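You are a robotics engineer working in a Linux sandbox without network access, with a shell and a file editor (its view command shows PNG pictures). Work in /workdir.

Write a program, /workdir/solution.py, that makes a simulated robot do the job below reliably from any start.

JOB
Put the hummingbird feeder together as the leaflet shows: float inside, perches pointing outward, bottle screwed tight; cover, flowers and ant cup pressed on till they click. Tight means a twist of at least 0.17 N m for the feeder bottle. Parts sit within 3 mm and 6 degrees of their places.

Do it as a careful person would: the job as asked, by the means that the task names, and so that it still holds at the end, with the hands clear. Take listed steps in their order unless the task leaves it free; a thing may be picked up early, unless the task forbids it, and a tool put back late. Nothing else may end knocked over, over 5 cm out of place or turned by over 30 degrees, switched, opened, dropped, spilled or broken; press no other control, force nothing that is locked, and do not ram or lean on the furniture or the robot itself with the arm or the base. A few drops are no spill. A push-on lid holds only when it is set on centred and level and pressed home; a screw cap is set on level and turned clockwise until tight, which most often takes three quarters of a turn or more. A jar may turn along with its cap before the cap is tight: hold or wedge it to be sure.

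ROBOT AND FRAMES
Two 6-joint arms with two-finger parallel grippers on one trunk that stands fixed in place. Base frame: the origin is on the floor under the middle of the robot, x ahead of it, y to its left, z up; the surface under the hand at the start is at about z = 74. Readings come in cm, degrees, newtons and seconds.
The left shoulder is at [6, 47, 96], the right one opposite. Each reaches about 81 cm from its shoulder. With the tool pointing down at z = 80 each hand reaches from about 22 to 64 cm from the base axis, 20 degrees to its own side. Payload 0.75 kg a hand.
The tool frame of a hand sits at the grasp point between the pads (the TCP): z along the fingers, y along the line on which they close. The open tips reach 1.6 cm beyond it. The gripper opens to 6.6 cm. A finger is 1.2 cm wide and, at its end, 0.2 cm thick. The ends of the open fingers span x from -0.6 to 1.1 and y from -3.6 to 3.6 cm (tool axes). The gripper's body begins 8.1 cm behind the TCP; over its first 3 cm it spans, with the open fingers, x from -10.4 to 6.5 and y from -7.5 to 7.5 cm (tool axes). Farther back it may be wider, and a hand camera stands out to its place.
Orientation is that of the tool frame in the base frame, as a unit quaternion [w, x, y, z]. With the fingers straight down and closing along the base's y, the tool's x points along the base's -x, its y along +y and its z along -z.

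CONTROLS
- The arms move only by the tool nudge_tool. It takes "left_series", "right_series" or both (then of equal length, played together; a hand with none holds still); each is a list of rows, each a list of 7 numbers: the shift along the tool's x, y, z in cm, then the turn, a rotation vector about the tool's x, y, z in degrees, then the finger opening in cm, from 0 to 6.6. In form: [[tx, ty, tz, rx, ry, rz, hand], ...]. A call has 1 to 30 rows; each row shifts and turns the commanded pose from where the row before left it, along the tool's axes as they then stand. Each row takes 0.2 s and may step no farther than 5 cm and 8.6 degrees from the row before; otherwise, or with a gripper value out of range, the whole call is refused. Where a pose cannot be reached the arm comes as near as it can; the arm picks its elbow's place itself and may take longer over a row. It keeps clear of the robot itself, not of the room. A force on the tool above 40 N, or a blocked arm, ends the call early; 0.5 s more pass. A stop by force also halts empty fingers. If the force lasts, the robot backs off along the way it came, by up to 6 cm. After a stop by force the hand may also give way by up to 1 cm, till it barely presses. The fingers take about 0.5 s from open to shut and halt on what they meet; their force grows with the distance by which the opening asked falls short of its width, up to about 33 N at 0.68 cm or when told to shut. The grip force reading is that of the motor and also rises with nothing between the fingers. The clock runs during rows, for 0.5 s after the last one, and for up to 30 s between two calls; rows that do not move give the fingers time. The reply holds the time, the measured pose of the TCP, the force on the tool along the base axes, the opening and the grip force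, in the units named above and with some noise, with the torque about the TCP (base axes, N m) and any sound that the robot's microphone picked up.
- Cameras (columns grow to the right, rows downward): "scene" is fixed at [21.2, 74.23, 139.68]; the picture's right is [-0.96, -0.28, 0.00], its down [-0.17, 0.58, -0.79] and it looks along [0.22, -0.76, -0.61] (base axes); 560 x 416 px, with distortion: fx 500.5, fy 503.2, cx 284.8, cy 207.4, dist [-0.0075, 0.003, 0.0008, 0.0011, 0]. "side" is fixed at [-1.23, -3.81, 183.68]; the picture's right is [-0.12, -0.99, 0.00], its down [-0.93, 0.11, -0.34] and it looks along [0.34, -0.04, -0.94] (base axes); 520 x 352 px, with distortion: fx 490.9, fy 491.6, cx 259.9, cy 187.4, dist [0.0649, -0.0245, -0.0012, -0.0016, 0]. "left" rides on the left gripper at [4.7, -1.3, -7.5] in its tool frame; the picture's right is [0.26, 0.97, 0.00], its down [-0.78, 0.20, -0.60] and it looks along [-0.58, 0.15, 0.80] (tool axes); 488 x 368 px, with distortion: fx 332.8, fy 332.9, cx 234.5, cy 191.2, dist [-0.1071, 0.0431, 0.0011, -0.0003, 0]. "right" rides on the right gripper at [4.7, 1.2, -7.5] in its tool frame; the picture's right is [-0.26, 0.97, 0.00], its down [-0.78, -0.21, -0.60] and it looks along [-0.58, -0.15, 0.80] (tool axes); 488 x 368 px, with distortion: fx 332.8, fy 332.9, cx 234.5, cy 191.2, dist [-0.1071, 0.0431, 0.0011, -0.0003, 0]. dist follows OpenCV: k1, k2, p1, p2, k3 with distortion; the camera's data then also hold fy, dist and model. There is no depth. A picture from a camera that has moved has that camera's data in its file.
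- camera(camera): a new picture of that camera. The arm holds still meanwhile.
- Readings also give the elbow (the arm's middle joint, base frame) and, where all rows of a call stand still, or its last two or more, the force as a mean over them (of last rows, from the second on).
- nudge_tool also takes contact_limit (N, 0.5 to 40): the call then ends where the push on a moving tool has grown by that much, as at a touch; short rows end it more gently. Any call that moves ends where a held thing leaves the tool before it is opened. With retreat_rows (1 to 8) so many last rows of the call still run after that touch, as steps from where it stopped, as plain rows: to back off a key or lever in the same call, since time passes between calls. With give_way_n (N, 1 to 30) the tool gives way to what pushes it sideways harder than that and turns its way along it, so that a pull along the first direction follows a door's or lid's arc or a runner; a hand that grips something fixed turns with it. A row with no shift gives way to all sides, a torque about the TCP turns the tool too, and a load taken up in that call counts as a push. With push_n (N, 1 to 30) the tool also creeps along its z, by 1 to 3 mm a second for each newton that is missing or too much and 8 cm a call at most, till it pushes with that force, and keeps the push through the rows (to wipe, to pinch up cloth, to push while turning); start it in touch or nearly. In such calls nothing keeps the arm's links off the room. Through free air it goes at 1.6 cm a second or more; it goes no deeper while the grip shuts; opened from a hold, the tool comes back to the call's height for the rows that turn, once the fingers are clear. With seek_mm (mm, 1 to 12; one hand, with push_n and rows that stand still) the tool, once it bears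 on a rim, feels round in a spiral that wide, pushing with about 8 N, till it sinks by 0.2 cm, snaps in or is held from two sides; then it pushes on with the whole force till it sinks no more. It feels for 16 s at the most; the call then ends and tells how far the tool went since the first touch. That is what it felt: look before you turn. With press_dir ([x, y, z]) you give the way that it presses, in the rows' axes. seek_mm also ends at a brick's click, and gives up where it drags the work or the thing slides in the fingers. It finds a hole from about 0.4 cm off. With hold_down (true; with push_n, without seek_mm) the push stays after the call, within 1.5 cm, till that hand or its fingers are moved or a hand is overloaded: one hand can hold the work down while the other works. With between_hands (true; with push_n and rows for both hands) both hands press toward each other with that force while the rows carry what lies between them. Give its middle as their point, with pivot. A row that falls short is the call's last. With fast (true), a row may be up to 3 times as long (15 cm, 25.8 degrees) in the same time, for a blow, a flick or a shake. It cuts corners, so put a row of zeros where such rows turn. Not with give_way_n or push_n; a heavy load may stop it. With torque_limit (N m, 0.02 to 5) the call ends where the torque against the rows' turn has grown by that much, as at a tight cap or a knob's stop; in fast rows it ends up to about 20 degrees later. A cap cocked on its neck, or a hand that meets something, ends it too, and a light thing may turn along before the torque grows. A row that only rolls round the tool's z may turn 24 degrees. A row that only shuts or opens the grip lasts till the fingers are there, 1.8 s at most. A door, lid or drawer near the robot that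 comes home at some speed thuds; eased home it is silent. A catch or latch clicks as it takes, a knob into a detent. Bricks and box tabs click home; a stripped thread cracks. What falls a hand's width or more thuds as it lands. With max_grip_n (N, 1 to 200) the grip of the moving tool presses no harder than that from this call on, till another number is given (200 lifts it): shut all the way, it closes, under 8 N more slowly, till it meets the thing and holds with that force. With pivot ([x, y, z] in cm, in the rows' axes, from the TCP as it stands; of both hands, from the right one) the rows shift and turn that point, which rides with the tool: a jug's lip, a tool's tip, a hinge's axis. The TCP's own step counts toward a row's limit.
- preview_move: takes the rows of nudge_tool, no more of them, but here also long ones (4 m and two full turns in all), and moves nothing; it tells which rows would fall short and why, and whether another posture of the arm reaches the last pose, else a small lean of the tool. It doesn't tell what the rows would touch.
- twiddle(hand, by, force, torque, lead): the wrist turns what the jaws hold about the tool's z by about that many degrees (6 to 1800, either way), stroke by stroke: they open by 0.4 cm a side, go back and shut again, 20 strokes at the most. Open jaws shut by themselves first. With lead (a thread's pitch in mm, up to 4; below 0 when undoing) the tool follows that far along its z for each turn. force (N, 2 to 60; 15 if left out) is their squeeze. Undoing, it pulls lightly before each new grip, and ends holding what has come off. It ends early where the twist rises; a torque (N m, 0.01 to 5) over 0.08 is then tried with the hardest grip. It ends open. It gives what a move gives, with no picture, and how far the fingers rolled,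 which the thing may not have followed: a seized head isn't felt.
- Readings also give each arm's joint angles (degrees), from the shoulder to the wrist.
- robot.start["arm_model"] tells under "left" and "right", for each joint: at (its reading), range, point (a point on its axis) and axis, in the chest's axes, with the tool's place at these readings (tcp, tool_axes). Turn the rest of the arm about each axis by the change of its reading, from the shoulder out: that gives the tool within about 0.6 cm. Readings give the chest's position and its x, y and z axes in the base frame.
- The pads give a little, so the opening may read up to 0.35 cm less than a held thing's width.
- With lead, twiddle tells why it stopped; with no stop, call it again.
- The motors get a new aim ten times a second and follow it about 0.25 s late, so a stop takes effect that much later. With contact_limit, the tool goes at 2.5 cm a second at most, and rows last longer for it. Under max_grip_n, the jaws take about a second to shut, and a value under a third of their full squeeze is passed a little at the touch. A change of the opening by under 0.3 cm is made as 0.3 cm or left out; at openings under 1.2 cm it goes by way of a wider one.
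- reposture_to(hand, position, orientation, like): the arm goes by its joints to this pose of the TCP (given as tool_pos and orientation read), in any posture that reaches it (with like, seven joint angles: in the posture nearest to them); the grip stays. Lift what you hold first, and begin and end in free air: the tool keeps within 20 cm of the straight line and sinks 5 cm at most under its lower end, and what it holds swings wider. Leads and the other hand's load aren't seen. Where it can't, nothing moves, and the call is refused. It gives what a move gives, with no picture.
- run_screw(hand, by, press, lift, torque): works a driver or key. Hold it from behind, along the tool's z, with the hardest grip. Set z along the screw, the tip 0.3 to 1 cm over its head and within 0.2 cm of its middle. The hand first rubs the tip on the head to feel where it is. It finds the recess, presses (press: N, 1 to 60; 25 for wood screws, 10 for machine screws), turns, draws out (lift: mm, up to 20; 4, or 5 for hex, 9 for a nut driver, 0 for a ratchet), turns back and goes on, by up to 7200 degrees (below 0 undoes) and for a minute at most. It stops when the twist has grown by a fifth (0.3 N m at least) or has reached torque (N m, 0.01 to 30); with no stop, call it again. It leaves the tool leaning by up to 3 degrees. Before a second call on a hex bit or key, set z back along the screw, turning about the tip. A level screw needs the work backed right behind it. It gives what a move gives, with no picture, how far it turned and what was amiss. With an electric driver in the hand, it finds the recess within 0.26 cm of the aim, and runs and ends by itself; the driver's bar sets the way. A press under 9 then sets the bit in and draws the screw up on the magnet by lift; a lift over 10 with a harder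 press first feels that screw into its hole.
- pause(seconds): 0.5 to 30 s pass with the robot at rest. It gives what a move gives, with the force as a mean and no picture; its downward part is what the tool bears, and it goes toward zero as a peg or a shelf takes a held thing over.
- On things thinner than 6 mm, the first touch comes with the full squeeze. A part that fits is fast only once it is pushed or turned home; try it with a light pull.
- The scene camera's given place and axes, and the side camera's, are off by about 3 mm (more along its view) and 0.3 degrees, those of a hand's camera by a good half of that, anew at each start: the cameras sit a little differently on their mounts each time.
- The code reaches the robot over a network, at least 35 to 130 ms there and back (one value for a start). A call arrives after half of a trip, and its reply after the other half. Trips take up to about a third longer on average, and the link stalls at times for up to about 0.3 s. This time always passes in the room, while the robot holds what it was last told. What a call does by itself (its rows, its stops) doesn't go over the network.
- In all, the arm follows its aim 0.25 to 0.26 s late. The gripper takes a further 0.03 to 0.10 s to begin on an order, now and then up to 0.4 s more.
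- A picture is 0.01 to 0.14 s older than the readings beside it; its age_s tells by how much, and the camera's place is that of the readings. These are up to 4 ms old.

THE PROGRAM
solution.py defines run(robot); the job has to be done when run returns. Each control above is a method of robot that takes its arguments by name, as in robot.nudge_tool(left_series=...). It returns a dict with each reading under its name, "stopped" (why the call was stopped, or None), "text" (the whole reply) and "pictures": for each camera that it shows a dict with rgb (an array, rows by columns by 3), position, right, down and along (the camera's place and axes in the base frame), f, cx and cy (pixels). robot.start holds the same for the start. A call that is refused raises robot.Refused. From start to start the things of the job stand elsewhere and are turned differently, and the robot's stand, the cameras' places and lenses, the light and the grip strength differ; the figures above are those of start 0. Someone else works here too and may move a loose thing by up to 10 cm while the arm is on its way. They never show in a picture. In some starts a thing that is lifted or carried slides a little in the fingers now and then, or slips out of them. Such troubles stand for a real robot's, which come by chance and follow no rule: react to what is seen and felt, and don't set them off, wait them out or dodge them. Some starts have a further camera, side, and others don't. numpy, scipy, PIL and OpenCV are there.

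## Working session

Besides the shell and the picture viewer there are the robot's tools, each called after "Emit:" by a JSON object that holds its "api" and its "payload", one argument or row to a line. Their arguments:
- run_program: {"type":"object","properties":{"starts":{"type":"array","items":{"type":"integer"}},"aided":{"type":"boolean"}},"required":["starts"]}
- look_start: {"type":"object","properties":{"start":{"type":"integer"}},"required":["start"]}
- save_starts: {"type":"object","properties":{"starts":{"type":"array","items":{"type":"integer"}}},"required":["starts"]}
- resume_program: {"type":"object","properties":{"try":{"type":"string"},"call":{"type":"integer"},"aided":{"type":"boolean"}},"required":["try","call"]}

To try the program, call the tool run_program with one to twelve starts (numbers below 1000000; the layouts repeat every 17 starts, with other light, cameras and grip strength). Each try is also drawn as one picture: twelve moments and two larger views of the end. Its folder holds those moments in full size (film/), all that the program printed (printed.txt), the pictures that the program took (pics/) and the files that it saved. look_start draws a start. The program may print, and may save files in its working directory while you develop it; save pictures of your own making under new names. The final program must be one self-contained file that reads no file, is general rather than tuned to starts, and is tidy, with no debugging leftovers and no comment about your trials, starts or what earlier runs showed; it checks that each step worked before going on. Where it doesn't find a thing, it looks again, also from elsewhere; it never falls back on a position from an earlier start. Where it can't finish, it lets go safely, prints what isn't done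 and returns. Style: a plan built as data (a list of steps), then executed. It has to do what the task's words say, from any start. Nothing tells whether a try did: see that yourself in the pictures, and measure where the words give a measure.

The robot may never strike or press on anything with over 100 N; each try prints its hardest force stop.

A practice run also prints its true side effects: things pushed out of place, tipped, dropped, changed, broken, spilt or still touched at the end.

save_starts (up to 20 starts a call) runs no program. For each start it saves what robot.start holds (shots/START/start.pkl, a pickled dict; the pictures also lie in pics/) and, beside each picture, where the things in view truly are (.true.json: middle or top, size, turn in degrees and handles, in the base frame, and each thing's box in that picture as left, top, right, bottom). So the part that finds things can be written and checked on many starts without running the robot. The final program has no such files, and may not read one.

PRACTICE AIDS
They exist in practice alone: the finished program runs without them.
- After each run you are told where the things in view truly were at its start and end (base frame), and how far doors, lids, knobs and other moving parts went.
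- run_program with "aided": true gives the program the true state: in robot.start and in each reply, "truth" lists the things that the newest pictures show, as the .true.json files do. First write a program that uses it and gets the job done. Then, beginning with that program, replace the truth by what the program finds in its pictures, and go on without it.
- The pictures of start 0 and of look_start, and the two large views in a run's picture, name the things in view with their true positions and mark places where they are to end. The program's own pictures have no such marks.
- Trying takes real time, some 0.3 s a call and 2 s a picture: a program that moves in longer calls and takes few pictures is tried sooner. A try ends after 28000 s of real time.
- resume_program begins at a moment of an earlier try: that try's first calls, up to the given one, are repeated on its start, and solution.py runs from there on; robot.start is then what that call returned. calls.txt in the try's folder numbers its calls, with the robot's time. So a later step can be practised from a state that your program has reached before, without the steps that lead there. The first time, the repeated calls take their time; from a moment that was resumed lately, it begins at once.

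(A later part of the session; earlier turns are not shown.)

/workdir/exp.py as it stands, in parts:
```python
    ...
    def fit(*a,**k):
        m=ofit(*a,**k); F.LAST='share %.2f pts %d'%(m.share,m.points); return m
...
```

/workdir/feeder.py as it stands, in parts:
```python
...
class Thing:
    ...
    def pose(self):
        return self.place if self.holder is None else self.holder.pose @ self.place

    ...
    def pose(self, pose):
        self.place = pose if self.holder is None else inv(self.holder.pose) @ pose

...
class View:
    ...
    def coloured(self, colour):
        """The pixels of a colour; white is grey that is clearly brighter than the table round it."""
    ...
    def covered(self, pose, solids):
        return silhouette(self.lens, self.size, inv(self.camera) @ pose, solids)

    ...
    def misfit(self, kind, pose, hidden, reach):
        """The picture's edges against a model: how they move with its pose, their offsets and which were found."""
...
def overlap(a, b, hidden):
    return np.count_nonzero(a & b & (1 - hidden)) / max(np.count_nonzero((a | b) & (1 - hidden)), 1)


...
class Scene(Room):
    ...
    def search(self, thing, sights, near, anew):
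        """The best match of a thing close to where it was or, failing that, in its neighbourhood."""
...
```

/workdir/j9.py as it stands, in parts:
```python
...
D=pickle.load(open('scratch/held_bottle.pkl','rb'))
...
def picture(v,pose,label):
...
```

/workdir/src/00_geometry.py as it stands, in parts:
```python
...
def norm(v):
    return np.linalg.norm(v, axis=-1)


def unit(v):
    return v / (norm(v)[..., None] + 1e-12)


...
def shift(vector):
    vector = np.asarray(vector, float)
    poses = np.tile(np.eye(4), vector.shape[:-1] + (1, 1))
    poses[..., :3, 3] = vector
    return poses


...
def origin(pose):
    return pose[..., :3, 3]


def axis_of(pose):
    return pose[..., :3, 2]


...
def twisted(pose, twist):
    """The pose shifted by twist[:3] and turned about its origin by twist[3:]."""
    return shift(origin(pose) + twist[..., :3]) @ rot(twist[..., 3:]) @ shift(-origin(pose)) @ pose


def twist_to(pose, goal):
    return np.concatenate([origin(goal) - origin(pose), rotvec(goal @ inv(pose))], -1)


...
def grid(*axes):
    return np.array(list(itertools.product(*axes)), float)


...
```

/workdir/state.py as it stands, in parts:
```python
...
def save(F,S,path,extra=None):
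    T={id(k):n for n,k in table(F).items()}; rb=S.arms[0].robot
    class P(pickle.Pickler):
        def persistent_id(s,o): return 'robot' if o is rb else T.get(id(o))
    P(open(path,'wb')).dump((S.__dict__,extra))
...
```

```bash
cd /workdir && cat src/70_planner.py; cat j9.py; cat h4.py; cat build.sh; cat exp.py | head -120
```

```text
# ---------------------------------------------------------------- choosing arm, grasp and goal

HOVER = 5.0
OVER_BOTTLE = 19.0
WRIST_SWEEP = 16.0
RELAY_COST = 4.0


@cache
def grasps(kind):
    """All poses of the tool on a part in which the fingers fit round it, and the grip of each."""
    poses, grips = [], []
    for grip in kind.grips:
        across = unit(np.cross(Z + 1e-6 * Y, grip.axes))
        frames = np.array([pose_from([x, y, np.cross(x, y)], grip.centre) for x, y in zip(across, grip.axes)])
        tools = frames[:, None, None] @ turn(Y, np.arange(-180, 180, grip.step))[:, None] @ about_z(2) @ shift(grip.depth * Z - PAD)
        tools = tools.reshape(-1, 4, 4)
        for gap in (grip.width + 0.4, grip.gap):
            hand = np.vstack([finger(gap, side, z) for side in (-1, 1) for z in np.arange(1.6, -6, -0.3)] + [HAND_BODY])
            tools = tools[kind.bulk.distance(apply(tools, hand)).min(1) > 0.02]
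        poses += list(tools)
        grips += [grip] * len(tools)
    return np.array(poses), grips


@dataclass
class Goals:
    """The poses in which a thing may end, the height from which it is lowered and the force that presses it home."""
    poses: np.ndarray
    lift: float
    force: float = 0

    @classmethod
    def of(cls, joint, poses):
        return cls(poses, joint.depth + 2.3, joint.force)


@dataclass
class Move:
    """One carry: an arm takes a thing with a grasp and brings it to a goal, a seat or a spot on the table.

    A part that is let go over the table comes to `rest` in a pose of its own.
    """
    cost: float
    arm: Arm = None
    thing: Thing = None
    grasp: np.ndarray = None
    grip: Grip = None
    goal: np.ndarray = None
    rest: np.ndarray = None
    source: np.ndarray = None


class Planner(Scene):
    """Weighs up the ways of bringing a part somewhere; poses of the tool that have led to trouble are `shunned`."""

    def __init__(self, robot):
        super().__init__(robot)
        self.shunned = []

    @staticmethod
    def strain(arm, tools):
        """How awkward these poses of the tool are: far from upright or near the ends of the joints' travel."""
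        tilt = angle_between(axis_of(tools), -Z)
        cost = np.full(tilt.shape, np.inf)
        cost[tilt < 62] = (tilt[tilt < 62] / 28) ** 2 + 2 * near_ends(arm.solve(tools[tilt < 62]), [10, 12, 25, 40, 15, 25])
        return cost

    def effort(self, arm, tools, grips, lift, obstacles):
        """The cost of having the tool in these poses, with room to come and go, to shut and to lift the part."""
        cost, mounted = self.strain(arm, tools), [thing for thing in obstacles if thing.holder is self.feeder]
        for pose in self.shunned:
            cost += 4 * (norm(origin(tools) - origin(pose)) < 2) * (np.sum(tools[..., :3, :3] * pose[:3, :3], (-2, -1)) > 2.9)
        for grip in set(grips):
            chosen = np.isfinite(cost) & [other is grip for other in grips]
            _, first, same = np.unique(np.int32(np.round(tools[chosen][:, :3].reshape(-1, 12) * 50 + 0.123)), axis=0,
                                       return_index=True, return_inverse=True)
            poses, room, risk = tools[chosen][first], np.ones(len(first)), 0
            checks = [(way, grip.gap, obstacles, 0) for way in
                      (poses, poses @ shift(-2 * Z), poses @ shift(-HOVER * Z), shift(lift * Z) @ poses)]
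            for way, gap, things, margin in checks + [(poses, grip.width, mounted, 0.24)] * bool(mounted):
                postures = arm.solve(way)
                risk = np.maximum(risk, 8 * near_ends(postures, [4, 5, 14, 10, 5, 8]))
                room[np.isinf(risk)] = 0
                for part in np.array_split(np.flatnonzero(room > 0.1), 1 + len(poses) // 200):
                    room[part] = np.minimum(room[part], self.clearance(arm, postures[part], gap, things) - margin)
            cost[chosen] += np.where(room > 0.1, 2 * (1 - room) ** 2 + risk, np.inf)[same.ravel()]
        return cost

    def fetching(self, arm, thing):
        """The cost of each grasp on a thing where it lies."""
        poses, grips = grasps(thing.kind)
        others = [other for other in self.obstacles(arm) if other is not thing]
        return self.effort(arm, thing.pose @ poses, grips, 3, others) + [grip.cost for grip in grips]

    def seating(self, arm, thing, goals, chosen):
        """The cost of each goal with each chosen grasp; a part is best pointed toward the camera and pressed from above."""
        poses, grips = grasps(thing.kind)
        tools = goals.poses[:, None] @ poses[chosen]
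        unseen = np.maximum(0.2 - origin(inv(poses[chosen]))[:, 0], 0)
        aslant = (goals.force + 5) / 32 * (angle_between(axis_of(tools), -Z) / 30) ** 4
        points = apply(goals.poses, np.vstack([thing.kind.bulk.points, self.load_points(thing)]))
        cramped = self.room_for(points, self.obstacles(thing, arm, self.feeder)[1:]) < 0.4
        cost = self.effort(arm, tools, [grips[k] for k in chosen], goals.lift, self.obstacles(thing, arm))
        return np.where(cramped[:, None], np.inf, cost + unseen + aslant)

    def direct(self, thing, goals):
        """The best single carry of a thing to one of the goals."""
        poses, grips = grasps(thing.kind)
        best = Move(np.inf)
        for arm in self.arms:
            fetch = np.where([grip.firm for grip in grips], self.fetching(arm, thing), np.inf)
            usable = np.flatnonzero(fetch < min(best.cost, fetch.min() + 6))
            if len(usable):
                cost = fetch[usable] + self.seating(arm, thing, goals, usable)
                goal, index = least(cost)
                if cost.min() < best.cost:
                    best = Move(cost.min(), arm, thing, poses[usable[index]], grips[usable[index]], goals.poses[goal])
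        return best

    def free_spots(self, spared, inset, step=2):
        """Spots on the table top and the free room round each."""
        spots = grid(np.arange(max(self.table[0, 0], 20) + inset, self.table[1, 0] - inset, step),
                     np.arange(self.table[0, 1] + inset, self.table[1, 1] - inset, step), [TABLE])
        spots = spots[[self.on_table_top(spot) for spot in spots]]
        room = np.full(len(spots), 99.0)
        for obstacle in self.obstacles(*spared)[2:]:
            hull = cv2.convexHull(np.float32(apply(obstacle.pose, obstacle.kind.bulk.points)[:, :2]))
            room = np.minimum(room, [-cv2.pointPolygonTest(hull, tuple(map(float, spot[:2])), True) for spot in spots])
        return spots, room

    def places_for(self, thing):
        """Free places on the table: the poses in which to let a thing go, those it comes to rest in, and their cost."""
        kind = thing.kind
        spots, room = self.free_spots([thing], 5 + kind.looks.radius)
        crowded = np.maximum(kind.looks.radius + 6 - room, 0) ** 2 / 8 + np.where(room < kind.looks.radius + 1.5, np.inf, 0)
        crowded += norm(spots - thing.centre) / 60
        reach = np.array([stretch(arm, spots, 48) for arm in self.arms])
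        chosen = {index for score in (*reach, reach.sum(0)) for index in spread_out(spots, score + crowded, 2, 5)}
        if not chosen:
            raise Trouble(f'there is no room for the {kind.name}')
        places = [(spots[index], crowded[index], yaw, drop) for index in chosen for yaw in about_z(12) for drop in kind.drops]
        let_go, resting = (on_table(kind, np.array([shift(spot) @ yaw @ drop[k] @ shift(-kind.looks.centre)
                                                    for spot, _, yaw, drop in places])) for k in (0, 1))
        return let_go, resting, np.array([crowd + angle_between(drop[0][2, :3], drop[1][2, :3]) / 40 for _, crowd, _, drop in places])

    def over_table(self, arm, kind, places):
        """The likely cost of each grasp on a part in each of these free places."""
        poses, grips = grasps(kind)
        hands = np.array([apply(pose, np.vstack([finger(grip.gap, -1, 1.6), finger(grip.gap, 1, 1.6), HAND_BODY]))
                          for pose, grip in zip(poses, grips)])
        levels, same = np.unique(places[:, 2].round(3), axis=0, return_inverse=True)
        lowest = (hands @ levels[:, :3].T + levels[:, 3] - TABLE - np.r_[np.zeros(12), np.full(len(HAND_BODY), 0.6)][:, None]).min(1)
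        place, index = np.nonzero(lowest.T[same.ravel()] > 0.15)
        cost = np.full((len(places), len(poses)), np.inf)
        cost[place, index] = self.strain(arm, places[place] @ poses[index]) + 1.5
        return cost

    def relay(self, thing, goals):
        """The best first carry of a series that lays a part down and takes it anew till it can go to a goal.

        Series are first weighed as on a bare table; the best is checked against the obstacles, till one holds.
        """
        poses, grips = grasps(thing.kind)
        *places, penalty = self.places_for(thing)
        firm, seat = np.flatnonzero([grip.firm for grip in grips]), np.full((2, len(grips)), np.inf)
        for k, arm in enumerate(self.arms):
            seat[k, firm] = self.seating(arm, thing, goals, firm).min(0)
        fetch, extra = np.array([self.fetching(arm, thing) for arm in self.arms]), [grip.cost for grip in grips]
        put, take = costs = np.float32([[self.over_table(arm, thing.kind, each) for arm in self.arms] for each in places])
        checked = set()
        while True:
            held = seat
            for _ in range(3):
                onward = penalty + RELAY_COST + (take + (held + extra)[:, None]).min((0, 2))
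                held = np.minimum(seat, (put + onward[:, None]).min(1))
            total = fetch[:, None] + put + onward[:, None]
            if np.isinf(total.min()):
                return Move(np.inf)
            k, place, index = least(total)
            best = Move(total.min(), self.arms[k], thing, poses[index], grips[index], places[0][place], places[1][place])
            series = set()
            for _ in range(3):
                taker, index = least(take[:, place] + held + extra)
                series |= {(0, k, place), (1, taker, place)}
                if seat[taker, index] <= held[taker, index]:
                    break
                k, place = taker, (put[taker, :, index] + onward).argmin()
            if series <= checked:
                return best
            for stage, k, place in series - checked:
                row, arm = costs[stage, k, place], self.arms[k]
                few = np.flatnonzero(np.isfinite(row))
                row[few] = self.effort(arm, places[stage][place] @ poses[few], [grips[i] for i in few], 3, self.obstacles(thing, arm))
            checked |= series

    def next_move(self, things, goals):
        """A good carry for one of the things: straight to a goal if that is easy enough."""
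        best = Move(np.inf)
        for plan, good_enough in ((self.direct, 3), (self.relay, 12)):
            for thing in sorted(things, key=lambda thing: norm(thing.centre - self.feeder.centre)):
                best = min(best, plan(thing, goals), key=lambda move: move.cost)
                if best.cost < good_enough:
                    break
            if best.cost < 8:
                break
        return best

    def clearing(self, things, goals):
        """The carry that lays aside another loose part, if that keeps the hands from these things or their goals."""
        def gap(other):
            return min(other.distance(thing.centre[None])[0] for thing in (*things, self.feeder))

        for other in sorted((part for kind in PARTS[1:] for part in self.loose(kind) if part not in things), key=gap)[:4]:
            self.things.remove(other)
            freed = self.next_move(things, goals).arm
            self.things.append(other)
            if freed:
                _, resting, cost = self.places_for(other)
                move = self.direct(other, Goals(resting[cost < cost.min() + 1], 3))
                move.rest = move.goal
                return move
        return Move(np.inf)

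    def site_cost(self, spots, joints):
        """A rough measure of how hard it is to put on these kinds of part while the feeder stands on the spots."""
        onto, cost = np.array([stretch(arm, spots, 51) for arm in self.arms]), np.zeros(len(spots))
        for part in (part for joint in joints for part in self.loose(joint.kind)):
            fetch = np.array([stretch(arm, part.centre, 55) for arm in self.arms])
            cost += np.minimum((fetch[:, None] + onto).min(0) - fetch.min(), onto.min(0) + 2 * RELAY_COST)
        if BOTTLE_IN_NECK in joints:
            above = shift(spots * [1, 1, 0] + (TABLE + OVER_BOTTLE + 1) * Z) @ DOWN @ about_z(2)[:, None]
            cost += np.min([30 * stretch(arm, spots, 53) + 50 * np.isnan(arm.solve(above)[..., 0]).all(0) for arm in self.arms], 0)
            cost += 20 * np.maximum(WRIST_SWEEP - self.room_for(origin(above[0])[:, None] + 4 * Z, self.furniture[2:]), 0)
        return cost

    def hindrance(self, site, joints):
        """How much is in the way of the hands at the empty seats while the feeder stands in this pose."""
        home, self.feeder.pose, cost = self.feeder.pose, site, 0
        for joint in joints:
            part, firm = Thing(joint.kind, site), np.flatnonzero([grip.firm for grip in grasps(joint.kind)[1]])
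            for poses in self.empty_seats(joint):
                easiest = min(self.seating(arm, part, Goals.of(joint, poses[::3]), firm).min() for arm in self.arms)
                cost += np.clip(easiest - RELAY_COST, 0, 40)
        self.feeder.pose = home
        return cost

    def better_site(self, joints, later):
        """The carry of the feeder to a place that suits the joints better; its cost is net of that gain.

        Those that come `later` count only as far as they would spare it a second carry.
        """
        feeder = self.feeder
        spots, room = self.free_spots([feeder], 9, step=1)
        headroom = self.room_for(spots[:, None] + 12 * Z, self.furniture[2:] + self.tall_things(feeder))
        cramped = np.where(room > 9.6, np.square(np.maximum([13 - room, 18 - headroom, 33 - spots[:, 0]], 0)).sum(0) / 4, np.inf)
        spots, cramped = np.vstack([spots, feeder.centre]), np.r_[cramped, 0]
        afterwards = self.site_cost(spots, later)
        cost = self.site_cost(spots, joints) + cramped + np.minimum(afterwards - (afterwards + cramped).min(), 3 * RELAY_COST)
        cost = cost[:-1] - cost[-1] - (self.hindrance(feeder.pose, joints) if self.feeder_stands_flat() else 500)
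        best = Move(np.inf)
        for index in spread_out(spots, cost, 8, 4):
            if cost[index] < min(best.cost - 1, -RELAY_COST):
                move = self.direct(feeder, Goals(shift(spots[index]) @ about_z(12), 3))
                if move.cost + cost[index] < best.cost:
                    move.cost += cost[index] + self.hindrance(move.goal, joints)
                    best = min(best, move, key=lambda move: move.cost)
        return best


def least(costs):
    """The indices of the least entry."""
    return np.unravel_index(costs.argmin(), costs.shape)


def near_ends(postures, margins):
    """A cost that grows to 1 for each joint as it crosses its margin to an end of its travel."""
    inside = np.maximum(1 - np.minimum(postures - JOINT_LOW, JOINT_HIGH - postures) / margins, 0)
    return np.nan_to_num(np.square(inside).sum(-1), nan=np.inf, posinf=np.inf)


def distance_from(arm, spots):
    return norm((spots - arm.shoulder)[..., :2])


def stretch(arm, spots, easy):
    """A cost that grows as spots lie farther from an arm's shoulder than is easy, or very close to it."""
    distance = distance_from(arm, spots)
    return (distance - np.clip(distance, 43, easy)) ** 2 / 50


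def spread_out(spots, cost, count, apart):
    """The indices of the cheapest few spots that lie well apart."""
    chosen = []
    for index in np.argsort(cost)[:np.isfinite(cost).sum()]:
        if len(chosen) < count and all(norm(spots[index] - spots[other]) >= apart for other in chosen):
            chosen.append(index)
    return chosen
from h4 import *
import pickle
from exp import show,overlay
D=pickle.load(open('scratch/held_bottle.pkl','rb'))
for d in D: d[2].image=d[2].image.astype(np.float32)
def picture(v,pose,label):
    im=show(v)
    for colour,solids in ((BOTTLE.colour,BOTTLE.solids),*BOTTLE.patches.items()):
        p,nm=v.outline(pose,solids)
        if not len(p): continue
        px=project(v.lens,p); off,found=v.edges(px,nm,colour,5)
        for a,b,o,f in zip(px,nm,off,found):
            if 0<=a[1]<367 and 0<=a[0]<487 and not v.blocked[int(a[1]),int(a[0])]:
                cv2.circle(im,tuple(np.int32(a+b*o*f)),1,(255,0,0) if not f else (0,255,0) if abs(o)<1.2 else (255,255,0),-1)
    cv2.putText(im,label,(4,16),0,.5,(0,255,255)); return im
if __name__=='__main__':
    R=[]
    for run,n,v,P,first in D:
        tool=v.arm.pose; m=fit([(v,v.blocked)],BOTTLE,tool@P,HELD,(8,5,3,2),tool[:3,:3],worth=25); R.append((m.share,run,n,v,m.pose))
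    print(np.percentile([r[0] for r in R],[0,5,10,25,50,75]))
    R.sort(key=lambda r:r[0]); print([(round(r[0],2),r[1][:3]+r[1][9:],r[2]) for r in R[:24]])
    ims=[picture(r[3],r[4],'%s %d %.2f'%(r[1],r[2],r[0])) for r in [r for r in R if '148' not in r[1]][0:24:4]]
    cv2.imwrite('view/a.png',np.vstack([np.hstack(ims[i:i+3]) for i in (0,3)])[...,::-1])
from rv import *
import time
def trouble(run,n): return state.restore(F,Assembler,None,f'runs/{run}/trouble_{n}.pkl')[0]
def goals_for(S,joint):
    return Goals.of(joint,np.concatenate(S.empty_seats(joint)))
tl=lambda T:round(angle_between(axis_of(T),-Z))
def desc(m): return '%.1f '%m.cost+(f'{m.arm.hand} w{m.grip.width} tilts {tl(m.thing.pose@m.grasp)},{tl(m.goal@m.grasp)} to {origin(m.goal)} up {m.goal[2,:3]}' if m.arm else '')
def at(run,n): return state.restore(F,Assembler,None,f'runs/{run}/state_{n}.pkl')[0]
#!/bin/sh
cd /workdir; python - <<'P'
import glob
open('feeder.py','w').write('\n\n\n'.join(open(f).read().strip('\n') for f in sorted(glob.glob('src/*.py')))+'\n')
P
python -c "import feeder" && wc -l feeder.py
"""helpers for experiments on the robot"""
import os; os.environ['OMP_NUM_THREADS']=os.environ['OPENBLAS_NUM_THREADS']='1'
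import sys; sys.path.insert(0,'/workdir')
from dev import *
import feeder as F, state, traceback
from feeder import *
def show(v,g=.7): return np.uint8(np.clip(255*(np.maximum(v.image,0)/255)**g,0,255)).copy()
def overlay(im,v,pose,solids,col=(0,255,255)):
    p,n=v.outline(pose,solids)
    for x,y in project(v.lens,p):
        if 0<=y<im.shape[0]-1 and 0<=x<im.shape[1]-1: im[int(round(y)),int(round(x))]=col
def instrument(cls,P):
    """log calls of the main methods; save overlays of each picture with the state after it was used"""
    os.makedirs('ov',exist_ok=True); last=[]
    def draw(S):
        if last:
            v,n=last[0]; im=show(v)
            for t in S.things:
                if t.kind not in BLOCKS and norm(t.centre-origin(v.camera))<45 and apply(inv(v.camera),t.centre)[0,2]>3:
                    pose=v.arm.tool(v.q)@inv(v.arm.pose)@t.pose if t.is_on(v.arm) else t.pose
                    for sol in [t.kind.solids]+list(t.kind.patches.values()): overlay(im,v,pose,sol,(255,0,255) if t.is_on(v.arm) else (0,255,255))
            cv2.imwrite('ov/%03d.png'%n,im[...,::-1])
    def err(th):
        name={'feeder':'base'}.get(th.kind.name,th.kind.name); ts=[t for t in P.truth or [] if NAMES.get(t['name'])==name]
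        if not ts: return ''
        c=apply(th.pose,np.array({'perch':[1.4,0,-.75],'bottle':[0,0,6.35],'ant cup':[0,0,1.9],'base':[0,0,1.3]}.get(name,th.kind.looks.centre)))[0]
        t=min(ts,key=lambda t:norm(c-t['centre'])); return 'ERR %s tilt %.0f/%s'%((c-t['centre']).round(1),angle_between(axis_of(th.pose),Z),t['tilt'])
    def wrap(name):
        f=getattr(cls,name)
        def g(S,*a,**k):
            th=next((x for x in a if isinstance(x,Thing)),None); before=th.pose if th else None
            r=f(S,*a,**k)
            if name=='photograph': last[:]=[(r,P.n)]; draw(S)
            elif name=='search': F.SCORE='score %.2f share %.2f pts %d'%(r.score,r.share,r.points)
            elif name in('next_move','better_site','clearing'):
                m=r; tl=lambda T:round(angle_between(axis_of(T),-Z))
                P.note('MOVE',name,'%.1f'%m.cost,*((m.thing.kind.name,m.arm.hand,'w',m.grip.width,'tilts',tl(m.thing.pose@m.grasp),tl(m.goal@m.grasp),'from',m.thing.centre,'up',m.thing.pose[2,:3],'to',origin(m.goal),'RELAY' if m.rest is not None else '') if m.arm else ()))
            else:
                P.note(name,th.kind.name,r if name in('locate','sits') else '%.2f/%d'%(r.share,r.points),twist_to(before,th.pose),F.SCORE if name=='locate' else F.LAST if name=='sits' else '',err(th)); draw(S)
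            return r
        setattr(cls,name,g)
    for n in ('photograph','locate','measure_held','sits','search','next_move','better_site','clearing'): wrap(n)
    F.SCORE=F.LAST=''; ofit=F.fit
    def fit(*a,**k):
        m=ofit(*a,**k); F.LAST='share %.2f pts %d'%(m.share,m.points); return m
    F.fit=fit
    osink=cls.sink; oaim=Arm.aim_at; trace=[]
    def aim_at(s,aim):
        oaim(s,aim)
        if trace: trace.append('%.2f,%.2f,%.2f/%.0f,%.0f,%.0f'%(*(-s.miss(trace[0])),*s.force))
    Arm.aim_at=aim_at
    def sink(arm,home,joint):
        trace[:]=[home]
        try: r=osink(arm,home,joint); P.note('SINK %.2f snapped %d'%r,' '.join(trace[1:])); return r
        finally: trace.clear()
    cls.sink=staticmethod(sink); ostroke=cls.stroke
    def stroke(S,arm):
        r=ostroke(S,arm); P.note('STROKE %.0f %.2f z %.2f'%(*r,arm.pose[2,3])); return r
    cls.stroke=stroke; ogrip=Arm.grip
    def grip(s,o):
        ogrip(s,o)
        if o==0: P.note('grip',s.hand,s.gap,s.force,s.reply[s.hand+'_grasp_force'])
    Arm.grip=grip
    osend=Arm.send
    def send(s,rows,**k):
        r=osend(s,rows,**k)
        odd={a:b for a,b in r.items() if not a.startswith(('left_','right_','chest','left joints allow','right joints allow')) and a not in('text','pictures','clock','truth','stops so far') and not a.startswith('stopped in') and b is not None}
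        if odd and odd!={'heard':'snap'}: P.note('  send',s.hand,len(rows),{a:(np.round(b,2) if a=='press_dir' else b) for a,b in k.items()},'gap',s.gap,'F',r[s.hand+'_force'],'T',r[s.hand+'_ft_torque'],odd)
        return r
    Arm.send=send
def rel(S,thing):
    """thing in the feeder's frame"""
    T=inv(S.feeder.pose)@thing.pose; return np.r_[origin(T),rotvec(T)]
def checkpoint(S,P,name,extra=None):
    state.save(F,S,f'state_{P.n}.pkl',extra); P.note('CHECKPOINT',name,P.n)

def resumed(cls,P,run,n):
    S,extra=state.restore(F,cls,P,f'/workdir/runs/{run}/state_{n}.pkl'); P.n=n; return S,extra

def full(robot,resume=None,first=None):
    """the plan with checkpoints; resume=(run,call)"""
    P=Proxy(robot); instrument(Assembler,P); S=Assembler(P); i0=0
    if resume: S,i0=resumed(Assembler,P,*resume)
    def pr(*a): P.note('PRINT',*a)
    F.print=pr; count=[]; osucc=F.succeeds
    def succeeds(robot,action,*a):
        r=osucc(robot,action,*a)
        if not r:
            state.save(F,S,f'trouble_{P.n}.pkl',i); count.append(i)
            if count.count(i)>3 or P.clock>1500: raise RuntimeError('enough')
        return r
    F.succeeds=succeeds
    try:
        for i,step in list(enumerate(PLAN))[i0 if first is None else first:]:
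            P.note('STEP',i,step.name); state.save(F,S,f'state_{P.n}.pkl',i)
            if not carry_out(P,S,step): P.note('FAILED'); print('FAILED',step.name); carry_out(P,S,PLAN[-1]); return
            if i==0: P.note('found',[(t.kind.name[:3],*t.centre[:2].round().tolist()) for t in S.things])
        P.note('DONE'); print('done')
    except Exception: P.note(traceback.format_exc()); print('CRASH',PLAN[i].name,traceback.format_exc()[-60:])
```

```bash
cd /workdir && time python j11.py 2; cat dry.py | head -60
```

```text
share at the true pose [0.38 0.47 0.5  0.54 0.62 0.71]
still 90 neck aside [0.01 0.03] along [0.   0.01] bad 1 their shares [0.72]
slid 90 neck aside [0.15 1.24] along [0.03 0.98] bad 39 their shares [0.71 0.69 0.66 0.63 0.62 0.48 0.4  0.35 0.32 0.31 0.31 0.3  0.29 0.28]
593 0.24 [ 0.  0. -0.  0. -0.  0.]
597 0.15 [-0. -0.  0.  0.  0. -0.]
600 0.17 [ 0.  0.  0.  0. -0.  0.]
702 0.68 [ 0.22  0.01  1.41  0.07 -2.    0.17]
"""dry.py run... : plans the whole job offline from the state after the survey (no physics); 'mix' = random new layouts"""
import os; os.environ['OMP_NUM_THREADS']=os.environ['OPENBLAS_NUM_THREADS']='1'
from h4 import *
def first_state(r):
    f=sorted(glob.glob(f'runs/{r}/state_*.pkl'),key=lambda s:int(s.split('_')[-1][:-4]))[1]
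    return state.restore(F,Assembler,None,f)[0]
def teleport(S,arm,pose):
    q=arm.solve(pose)
    if np.isnan(q).any(): raise Trouble('unreachable')
    if not S.route(arm,q):
        if not S.route(arm,arm.rest): raise Trouble('no way out')
        arm.q=arm.rest
        if not S.route(arm,q): raise Trouble('no way in')
    arm.q=q
def carry(S,m,lift):
    arm,t=m.arm,m.thing
    for a in S.arms:
        if a is not arm: a.gap=OPEN; teleport(S,a,shift([30,55*a.side,102])@DOWN)
    arm.gap=m.grip.gap; teleport(S,arm,t.pose@m.grasp@shift(-HOVER*Z)); arm.q=arm.solve(t.pose@m.grasp); t.give_to(arm); arm.gap=m.grip.width
    arm.q=arm.solve(shift(3*Z)@arm.pose); teleport(S,arm,shift(lift*Z)@m.goal@m.grasp); arm.q=arm.solve(m.goal@m.grasp); t.give_to(None); arm.q=arm.solve(arm.pose@shift(-HOVER*Z))
def dry(S):
    out=[]
    def mount(j,n):
        for _ in range(8):
            if len(S.mounted(j.kind))>=n: return
            g=goals_for(S,j); m=S.next_move(S.loose(j.kind),g); m=m if m.arm else S.clearing(S.loose(j.kind),g); t=m.thing
            if t is None: raise Trouble('no move for '+j.kind.name)
            out.append('%s%s%d/%d%s'%(t.kind.name[:3],m.arm.hand[0].upper(),tl(t.pose@m.grasp),tl(m.goal@m.grasp),'' if m.rest is None else '>'))
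            carry(S,m,3 if m.rest is not None else g.lift)
            if m.rest is None: t.give_to(S.feeder)
            else: t.pose=m.rest
        raise Trouble('endless')
    try:
        for step in PLAN[1:]:
            a=step.action
            if a is Assembler.mount: mount(step.arguments[0],(step.arguments+(1,))[1])
            elif a is Assembler.close_base:
                mount(COVER_ON_BASE,1); S.things=[t for t in S.things if t.holder is not S.feeder]; S.cover_seat=COVER_ON_BASE.seats[0]; S.feeder.kind=covered_base(S.cover_seat)
            elif a is Assembler.bring_within_reach:
                j,later,gain=(step.arguments+((),6)[len(step.arguments)-1:]); m=S.better_site(j,later)
                if m.cost<=-gain: out.append('[%.0f %s %d/%d ->%.0f,%.0f]'%(m.cost,m.arm.hand[0].upper(),tl(m.thing.pose@m.grasp),tl(m.goal@m.grasp),*m.goal[:2,3])); carry(S,m,3)
            elif a is Assembler.tighten_bottle:
                arm=min(S.arms,key=lambda arm:distance_from(arm,S.feeder.centre)); out.append('screw%.0f'%distance_from(arm,S.feeder.centre))
                for h in (OVER_BOTTLE,LOW_ON_BOTTLE):
                    q=arm.solve(S.feeder.pose@shift(h*Z)@about_z(72)@DOWN); q=q[np.isfinite(q[:,0])]
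                    if len(q)<55: raise Trouble('screw unreachable')
                    c=S.clearance(arm,q,OPEN,S.obstacles(S.feeder)).min()
                    if c<.5: out.append('TIGHT%.1f'%c)
                S.mounted(BOTTLE)[0].place=shift(-.75*Z)@BOTTLE_IN_NECK.seats[0]
    except Trouble as e: out.append('!!! %s (%s)'%(e,step.name))
    return ' '.join(out)
if __name__=='__main__':
    for r in sys.argv[1:]:
        S=first_state(r); t0=time.time(); c=S.feeder.centre
        print(r,'base %.0f,%.0f'%(c[0],c[1]),dry(S),'%.0fs'%(time.time()-t0),flush=True)
real	0m21.362s
user	0m20.371s
sys	0m0.328s
```

```bash
cd /workdir && cp feeder.py scratch/feeder_11a.py && (python dry.py 033_start45 030_start31 030_start34 030_start35 030_start36 030_start37 030_start39 030_start41 030_start42 030_start46 033_start32 033_start33 033_start38 033_start40 033_start43 033_start44 033_start47 > scratch/dry_d.txt 2>&1 &) ; cat > j12.py <<'E'
from j9 import *
class Sc(Scene):
    def __init__(s): s.things=[]; s.feeder=None
S=Sc(); ims=[]
for run,n,v,P,first in D:
    if '148' in run and 560<n<703:
        print(n)
        ims.append(picture(v,v.arm.pose@P,str(n)))
ims=ims[:6]
while len(ims)<6: ims.append(ims[-1]*0)
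cv2.imwrite('view/a.png',np.vstack([np.hstack(ims[i:i+3]) for i in (0,3)])[...,::-1])
E
python j12.py
```

```text
590
593
597
600
702
```

View /workdir/view/a.png

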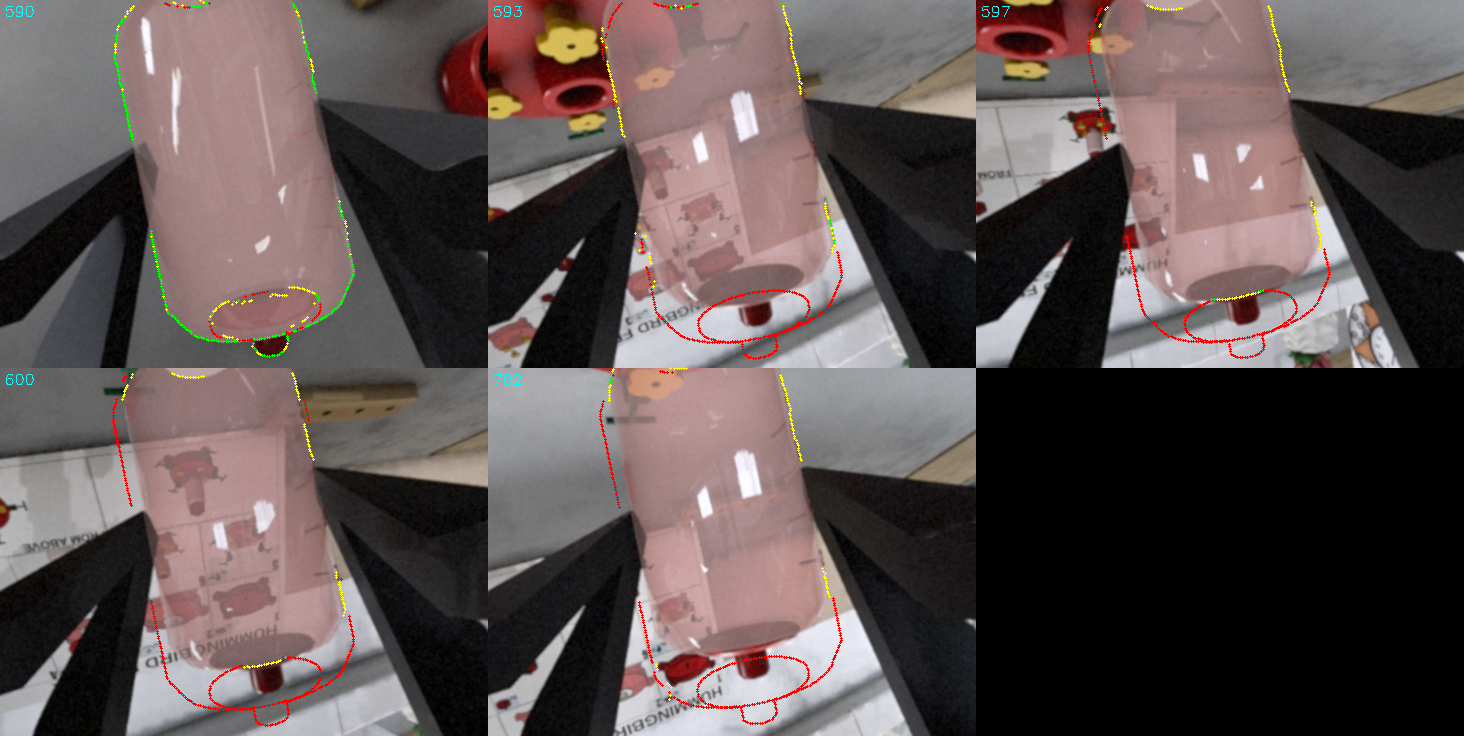

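```bash
cd /workdir && grep -h "measure_held" runs/03[3567]_start*/log.txt | python -c "
import sys,re
import numpy as np
for l in sys.stdin:
    m=re.search(r'measure_held (\S+(?: cup)?) (\S+)/(\d+) \[(.*?)\]',l)
    if m:
        v=np.array(m.group(4).split(),float)
        if np.linalg.norm(v[:3])>.45 or np.linalg.norm(v[3:])>9: print(m.group(1),m.group(2),m.group(3),v)
" | sort | head -70; grep -h -i "slid\|slip" runs/03[3567]_start*/*.txt | cut -c1-220 | sort | uniq | head -30
```

```text
bottle 0.61 192 [-0.55  0.65  0.74  8.37  4.76  2.85]
bottle 0.63 167 [-0.15 -0.6   2.36 14.11  6.15  3.62]
bottle 0.71 223 [-0.17  0.01 -0.69  3.52  2.21 -1.01]
cover 0.83 105 [ 0.06 -0.06 -0.64 -1.24 -1.14 -0.02]
cover 0.89 135 [-0.09  0.03 -0.57 -0.48 -1.03 -0.  ]
cover 1.00 119 [ 0.01 -0.   -0.56 -1.99  0.45 -0.01]
flower 0.81 83 [ 0.19  0.12 -0.6  -0.4  -1.55 -0.16]
flower 0.90 70 [ 0.28  0.13  0.51  4.32 -7.31  0.08]
flower 0.96 90 [  0.36   0.1    0.19   1.91 -10.44   0.41]
perch 0.65 87 [ 0.1   0.07  0.52  1.45  1.45 -0.57]
perch 0.70 26 [ -0.12  -0.03   0.21 -14.41  -5.45  -0.28]
perch 0.94 154 [ 0.07 -0.15 -0.52  4.41  1.09  0.18]
perch 0.94 73 [ 0.51 -0.09 -0.23  3.05  2.59 -0.44]
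perch 0.97 57 [ 0.33 -0.31 -0.22  0.48  5.25 -0.59]
perch 0.97 85 [-0.27  0.49 -0.2  -1.46 -0.48 -0.85]
perch 0.98 210 [-0.8   0.13  0.47  5.11 25.58 -2.73]
perch 0.98 80 [ 0.1  -0.54 -0.54 10.38  0.35  1.25]
perch 0.99 98 [-0.01 -0.14 -0.64 -1.06 -1.12 -0.09]
perch 1.00 27 [ 0.15  0.11 -0.14 14.68  5.72  1.58]
perch 1.00 69 [-0.12  0.31  0.47 -2.52  0.12 -2.54]
perch 1.00 85 [-0.31  0.44 -0.31 -4.49 -4.43 -0.07]
```

```bash
cd /workdir && grep -H "measure_held bottle 0.6[13] 1[69]\|measure_held bottle 0.71 223" runs/03[3567]_start*/log.txt | cut -c1-200; cat > j13.py <<'E'
from j9 import *
import time
def slides(xs,zs,rs): return twisted(shift(PAD), grid(xs,[0],zs,[0],rs,[0])) @ shift(-PAD)
SL=slides(np.arange(-1.2,1.3,.4),np.arange(-.4,1.7,.4),(-30,-12,0,12,30))
def measure(view,hidden,kind,pose0,mode):
    tool=view.arm.pose; place=inv(tool)@pose0
    match = fit([(view, hidden)], kind, pose0, HELD, (8, 5, 3, 2), tool[:3, :3], worth=25)
    if match.share<.85:
        poses=tool@SL@place; c=[pose0]
        if 'o' in mode:
            ov=[overlap(view.covered(pose, kind.solids), view.coloured(kind.colour), hidden) for pose in poses]; c+=list(poses[np.argsort(ov)[-2:]])
        if 'e' in mode:
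            ev=[view.misfit(kind,pose,hidden,6)[:,7].sum() for pose in poses]; c+=list(poses[np.argsort(ev)[-3:]])
        if 'm' in mode:
            ev=[view.misfit(kind,pose,hidden,6)[:,7].mean() for pose in poses]; c+=list(poses[np.argsort(ev)[-3:]])
        if 'g' in mode:
            c+=list(tool@slides((-1,0,1),(0,.7,1.4),[0])@place)
        slid=max((fit([(view, hidden)], kind, pose, SLID, (14, 9, 5, 3, 2), tool[:3, :3], worth=50) for pose in c), key=lambda match: match.share)
        return match,slid
    return match,match
if __name__=='__main__':
  for mode in sys.argv[2:]:
    rng=np.random.default_rng(1); res=[]; t0=time.time()
    for run,n,v,P,first in D[::int(sys.argv[1])]:
        if '148' in run and n>590: continue
        tool=v.arm.pose; m=fit([(v,v.blocked)],BOTTLE,tool@P,HELD,(8,5,3,2),tool[:3,:3],worth=25); ref=m.pose
        down=(tool[:3,:3].T@-Z)*[1,0,1]; down=unit(down+rng.normal(0,.3,3)*[1,0,1])
        for k in range(2):
            tw=-np.r_[down*rng.uniform(.4,1.5),0,rng.uniform(-6,6),0]*k
            p0=tool@twisted(shift(PAD),tw)@shift(-PAD)@inv(tool)@ref
            a,b=measure(v,v.blocked,BOTTLE,p0,mode); row=[k]
            for r in (a,b):
                e=origin(r.pose)-origin(ref); along=e@axis_of(ref); row+=[norm(e-along*axis_of(ref)),abs(along),r.share,r.points]
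            res.append(row)
    res=np.array(res); np.save('scratch/j13_%s.npy'%mode,res); print(mode,'%.1f s'%((time.time()-t0)/len(res)))
    for k in (0,1):
        r=res[res[:,0]==k]; bad=(r[:,5]>.35)|(r[:,6]>.35)
        print(' slid' if k else ' still',len(r),'bad slid fits',bad.sum(),'share/first share',[(round(x[7],2),round(x[3],2)) for x in r[bad]])
    for run,n,v,P,first in D:
        if '148' in run and 590<n<703:
            a,b=measure(v,v.blocked,BOTTLE,v.arm.pose@P,mode); print('  ',n,'%.2f %.2f'%(a.share,b.share),twist_to(P,inv(v.arm.pose)@b.pose))
E
time python j13.py 4 o g m
```

```text
o 0.1 s
 still 45 bad slid fits 4 share/first share [(np.float64(0.58), np.float64(0.58)), (np.float64(0.64), np.float64(0.69)), (np.float64(0.72), np.float64(0.36)), (np.float64(0.57), np.float64(0.47))]
 slid 45 bad slid fits 8 share/first share [(np.float64(0.34), np.float64(0.26)), (np.float64(0.53), np.float64(0.25)), (np.float64(0.69), np.float64(0.07)), (np.float64(0.7), np.float64(0.18)), (np.float64(0.49), np.float64(0.21)), (np.float64(0.28), np.float64(0.11)), (np.float64(0.55), np.float64(0.13)), (np.float64(0.37), np.float64(0.23))]
   593 0.24 0.59 [ 0.42 -0.07  0.65  0.44  0.27 -0.24]
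   597 0.15 0.57 [-0.09 -0.01  1.26  0.24 -2.75  0.05]
   600 0.17 0.60 [-0.11 -0.03  1.26  0.2  -2.67 -0.02]
   702 0.17 0.66 [ 0.16 -0.01  1.49  0.24 -2.75  0.14]
g 0.2 s
 still 45 bad slid fits 4 share/first share [(np.float64(0.62), np.float64(0.58)), (np.float64(0.66), np.float64(0.69)), (np.float64(0.71), np.float64(0.36)), (np.float64(0.64), np.float64(0.47))]
 slid 45 bad slid fits 1 share/first share [(np.float64(0.7), np.float64(0.18))]
   593 0.24 0.54 [ 0.46 -0.06  0.57  0.09  1.03 -0.29]
   597 0.15 0.58 [-0.09 -0.01  1.25  0.22 -2.63  0.02]
   600 0.17 0.62 [-0.08 -0.02  1.22  0.06 -2.34 -0.06]
   702 0.17 0.67 [ 0.2  -0.    1.45  0.16 -2.32  0.16]
m 0.8 s
 still 45 bad slid fits 5 share/first share [(np.float64(0.58), np.float64(0.58)), (np.float64(0.66), np.float64(0.69)), (np.float64(0.7), np.float64(0.36)), (np.float64(0.57), np.float64(0.65)), (np.float64(0.57), np.float64(0.47))]
 slid 45 bad slid fits 6 share/first share [(np.float64(0.58), np.float64(0.25)), (np.float64(0.65), np.float64(0.3)), (np.float64(0.69), np.float64(0.07)), (np.float64(0.7), np.float64(0.18)), (np.float64(0.51), np.float64(0.21)), (np.float64(0.56), np.float64(0.13))]
   593 0.24 0.54 [ 0.47 -0.05  0.54 -0.13  1.25 -0.41]
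   597 0.15 0.57 [-0.09 -0.01  1.26  0.24 -2.75  0.05]
   600 0.17 0.60 [-0.11 -0.03  1.26  0.2  -2.67 -0.02]
   702 0.17 0.65 [ 0.21  0.    1.43  0.13 -2.15  0.2 ]
real	1m55.742s
user	1m50.020s
sys	0m0.282s
```

```bash
cd /workdir && grep -H "measure_held" runs/03[03567]_start*/log.txt | python -c "
import sys,re
for l in sys.stdin:
    m=re.search(r'measure_held (\S+(?: cup)?) (\S+)/(\d+) \[(.*?)\]',l)
    if m and float(m.group(2))<.45: print(m.group(1),l[5:22],l.split(':')[1][:12],m.group(2),m.group(3),l[l.find('ERR'):].strip())
" | sort | cut -c1-120 | awk '{c[$1]++; if (c[$1]<=22) print}'; grep -H "turned in the" runs/03*/log.txt | cut -c1-130; cat scratch/dry_d.txt | cut -c1-260
```

```text
bottle 030_start35/log.t [429 t=573 c 0.41 120 ERR [0.5 0.1 0.1] tilt 0/1
bottle 030_start41/log.t [595 t=804 c 0.44 117 ERR [-0.3  0.4  0.1] tilt 5/4
bottle 030_start41/log.t [602 t=815 c 0.38 104 ERR [-0.2  0.4  0.1] tilt 1/1
bottle 030_start46/log.t [506 t=716 c 0.44 141 ERR [-0.3 -0.3 -0. ] tilt 4/4
bottle 033_start32/log.t [502 t=648 c 0.39 94 ERR [-0.1 -0.1  0.1] tilt 91/90
bottle 033_start32/log.t [522 t=685 c 0.42 119 ERR [-0.3 -0.2  0.1] tilt 8/8
bottle 033_start32/log.t [525 t=688 c 0.43 137 ERR [-0.3 -0.1  0. ] tilt 1/0
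bottle 033_start47/log.t [674 t=824 c 0.44 140 ERR [-0.6  0.3 -0.1] tilt 11/10
bottle 033_start47/log.t [678 t=831 c 0.40 149 ERR [-0.5  0.2 -0. ] tilt 6/6
bottle 033_start52/log.t [484 t=707 c 0.44 121 ERR [0.4 0.2 0. ] tilt 15/13
bottle 035_start117/log. [716 t=940 c 0.44 102 ERR [0.1 0.  0.1] tilt 91/90
bottle 035_start117/log. [736 t=980 c 0.40 103 ERR [-0.2 -0.   0.1] tilt 8/10
bottle 035_start117/log. [739 t=984 c 0.38 110 ERR [-0.2 -0.  -0. ] tilt 1/2
bottle 035_start118/log. [518 t=684 c 0.43 108 ERR [0.4 0.5 0.1] tilt 90/89
bottle 035_start120/log. [497 t=683 c 0.42 112 ERR [0.3 0.2 0.1] tilt 15/15
bottle 035_start120/log. [501 t=692 c 0.38 90 ERR [0.3 0.2 0. ] tilt 15/15
bottle 035_start120/log. [504 t=695 c 0.36 103 ERR [0.4 0.1 0.1] tilt 0/1
bottle 035_start125/log. [465 t=588 c 0.43 120 ERR [ 0.9 -0.2  0.1] tilt 0/0
bottle 036_start131/log. [597 t=776 c 0.37 134 ERR [-0.2 -0.2 -0.1] tilt 5/6
bottle 036_start131/log. [600 t=779 c 0.42 164 ERR [-0.3 -0.3 -0. ] tilt 0/1
bottle 036_start132/log. [494 t=636 c 0.42 139 ERR [-0.4  0.2  0.3] tilt 90/87
bottle 036_start132/log. [511 t=660 c 0.20 53 ERR [-0.5  0.4  0.3] tilt 23/24
flower 033_start44/log.t [304 t=381 c 0.35 35 ERR [ 0.   0.1 -0. ] tilt 1/2
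flower 035_start124/log. [494 t=627 c 0.03 3 ERR [ 0.2 -0.  -1.4] tilt 0/11
flower 035_start124/log. [498 t=632 c 0.02 2 ERR [ 0.3  0.1 -1.4] tilt 0/11
flower 035_start124/log. [688 t=847 c 0.03 3 ERR [-0.1 -0.2 -1.3] tilt 1/14
flower 035_start124/log. [692 t=854 c 0.05 4 ERR [-0.   0.3 -1.3] tilt 0/13
flower 037_start142/log. [268 t=349 c 0.44 38 ERR [ 0.8 -0.2 -0.1] tilt 1/1
flower 037_start150/log. [275 t=382 c 0.42 46 ERR [ 0.3 -0.3 -0.1] tilt 1/3
flower 037_start150/log. [362 t=460 c 0.44 48 ERR [ 0.2 -0.3 -0. ] tilt 1/2
perch 030_start37/log.t [591 t=784 c 0.11 19 ERR [ 0.1 -0.1 -0.8] tilt 0/28
runs/035_start124/log.txt:[494 t=627 cpu=64] PRINT   the flower has turned in the fingers
runs/035_start124/log.txt:[688 t=847 cpu=77] PRINT   the flower has turned in the fingers
runs/036_start132/log.txt:[511 t=660 cpu=60] PRINT   the bottle has turned in the fingers
033_start45 base 39,2 floL0/0 covL7/7 floR0/0 floL0/0 floL0/0 floL7/7 [-11 R 8/7 ->50,-46] perR28/10 perR28/10 perR23/15 botR53/38> perR38/10> perR23/15 botR45/45 screw44 antR0/0 51s
030_start31 base 38,4 floL0/0 covL0/0 floL0/0 floL0/0 floL0/0 floL0/0 perR28/10 perR33/5 perR2/2> perL23/15 perR2/20> perL23/15 botR15/15 screw53 antR15/15 39s
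030_start34 base 46,-6 floR45/33> floR0/0 covL30/30 [-9 L 30/30 ->40,23] floL0/0 floL0/0 floL0/0 floL0/0 [-23 L 30/30 ->44,-8] perR23/15 perR23/15 perR18/20 perL8/8> perR23/15 botR0/0 screw55 antR0/0 48s
```

```bash
cd /workdir && cat > k7.py <<'E'
import glob,re,numpy as np
from collections import defaultdict
R=defaultdict(list)
for f in sorted(glob.glob('runs/03[03567]_start*/log.txt')):
    seq=[]; kind=None
    for l in open(f):
        m=re.search(r'measure_held (\S+)',l)
        if m:
            if seq: R[kind].append((f[5:17],seq)); seq=[]
            kind=m.group(1)
        m=re.search(r'SINK (\S+) snapped (\d)',l)
        if m: seq.append(float(m.group(1)))
    if seq: R[kind].append((f[5:17],seq))
for k,v in R.items():
    print(k,len(v),'final',np.percentile([s[-1] for _,s in v],[0,5,50,95,100]))
    print('   ',[s for _,s in v if len(s)>1][:40])
E
python k7.py
```

```text
float 58 final [0.05   0.09   0.14   0.4295 1.79  ]
    [[1.81, 0.19], [1.81, 0.13]]
cover 56 final [-0.25  -0.085  0.02   0.095  0.14 ]
    [[0.52, -0.03], [0.52, 0.48, 0.01], [0.41, 0.4, -0.06], [0.57, 0.08], [0.53, 0.5, -0.07]]
flower 229 final [-0.31  -0.19  -0.05   0.482  2.06 ]
    [[0.73, -0.13], [0.74, 0.74, 0.74, 0.75, 0.74, -0.18], [0.74, 0.74, -0.22], [0.83, 1.0, 0.08], [0.95, 0.02], [0.64, -0.09], [0.7, 0.66, 0.67, 0.73, 0.74, -0.17], [0.79, 0.78, 0.11], [0.92, 0.92, 0.01], [0.81, -0.09], [0.91, -0.03], [0.88, 0.88, -0.05], [0.71, 0.69, 0.68, 0.68, 0.71, 0.71, 0.7, 0.57], [0.68, 0.69, 0.68, 0.69, 0.68, 0.7, -0.21], [0.71, 0.71, -0.18], [0.78, -0.17], [0.72, -0.18], [0.91, 0.01], [0.65, 0.82, 0.93, -0.08], [0.62, -0.21], [1.5, 1.48, 1.46, 0.7, 1.45, 1.42, 1.43, 1.5], [1.31, 0.35], [1.13, 1.07, 1.06, 1.05, 1.1, 0.98, 1.03, 1.02], [0.85, 0.83, 0.84, 0.89, 0.78, 0.79, 0.76, 0.66],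 [0.6, -0.17], [0.72, 0.72, 0.73, -0.22], [0.71, -0.19], [0.86, 0.91, -0.01], [0.84, 0.88, -0.03], [0.78, -0.13], [0.73, -0.19], [0.81, 0.69, 0.8, 0.79, 0.8, 0.8, -0.09], [0.67, 0.67, 0.7, -0.18], [0.71, -0.2], [0.73, 0.67, -0.16], [0.76, 0.02], [0.86, -0.04], [0.65, -0.19], [0.87, -0.03], [0.88, -0.02]]
perch 233 final [-0.24  -0.13   0.04   0.878  2.15 ]
    [[1.64, 0.15], [1.58, 1.57, 0.09], [1.57, 0.15], [1.39, 1.4, 1.43, 1.39, 1.41, 1.39, 1.36, 0.27], [1.56, 1.59, 1.57, 1.58, 1.57, 1.58, 1.58, 1.6], [1.36, 0.03], [1.38, 1.46, -0.0], [1.36, 1.4, -0.09], [1.4, 0.1], [1.49, 0.08], [1.54, 1.55, 1.54, 1.55, 1.52, 1.57, 1.55, 1.55], [1.54, 0.03], [1.48, 1.46, 1.48, 0.18], [1.5, 1.53, 1.44, 1.53, 1.5, 0.57], [1.44, 1.51, 1.39, 1.47, -0.0], [1.36, 1.36, -0.01], [1.34, 1.3, 1.36, -0.17], [1.43, -0.06], [1.53, 0.08], [1.55, 1.54, 0.06], [1.57, 1.59, 1.61, 1.6, 1.59, 0.1], [1.54, 1.61, 1.93, 0.45], [1.44, -0.06], [1.51, 1.61, 1.59, 1.59, 1.59, 1.58, 1.56, 1.6], [1.47, 0.1], [1.7, 0.2], [1.44, -0.06], [1.56, 1.56, 1.55, 0.08], [1.71, 1.72, 0.23], [1.49, 1.5, 1.5, 1.53, -0.0], [1.27, 1.29, 1.28, -0.24], [1.47, 0.05], [1.57, 1.53, 1.58, 1.58, 1.5, 1.56, 1.56, 1.57], [1.55, 1.49, 1.56, 1.57, 1.55, 0.03], [1.38, -0.02], [1.5, 1.5, 1.51, 1.5, 1.51, 1.51, 1.51, 1.51], [1.63, 0.14], [1.49, 1.47, 1.5, 1.49, 1.48, 1.47, 1.49, 1.5], [1.33, -0.14], [1.33, 1.44, 1.31, 1.34, 1.44, 1.42, 1.44, 1.31]]
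bottle 53 final [-0.25  -0.198 -0.01   0.124  0.89 ]
    [[0.96, -0.09], [1.01, 1.01, 1.02, -0.07], [1.17, 1.23, 0.12], [1.56, 1.57, 1.55, 1.58, 1.58, 0.93, 0.92, 0.89]]
ant 51 final [-0.06  -0.005  0.08   0.185  0.29 ]
    [[1.02, 1.11, 0.1], [1.11, 0.12], [1.01, 0.03], [0.98, -0.04]]
```

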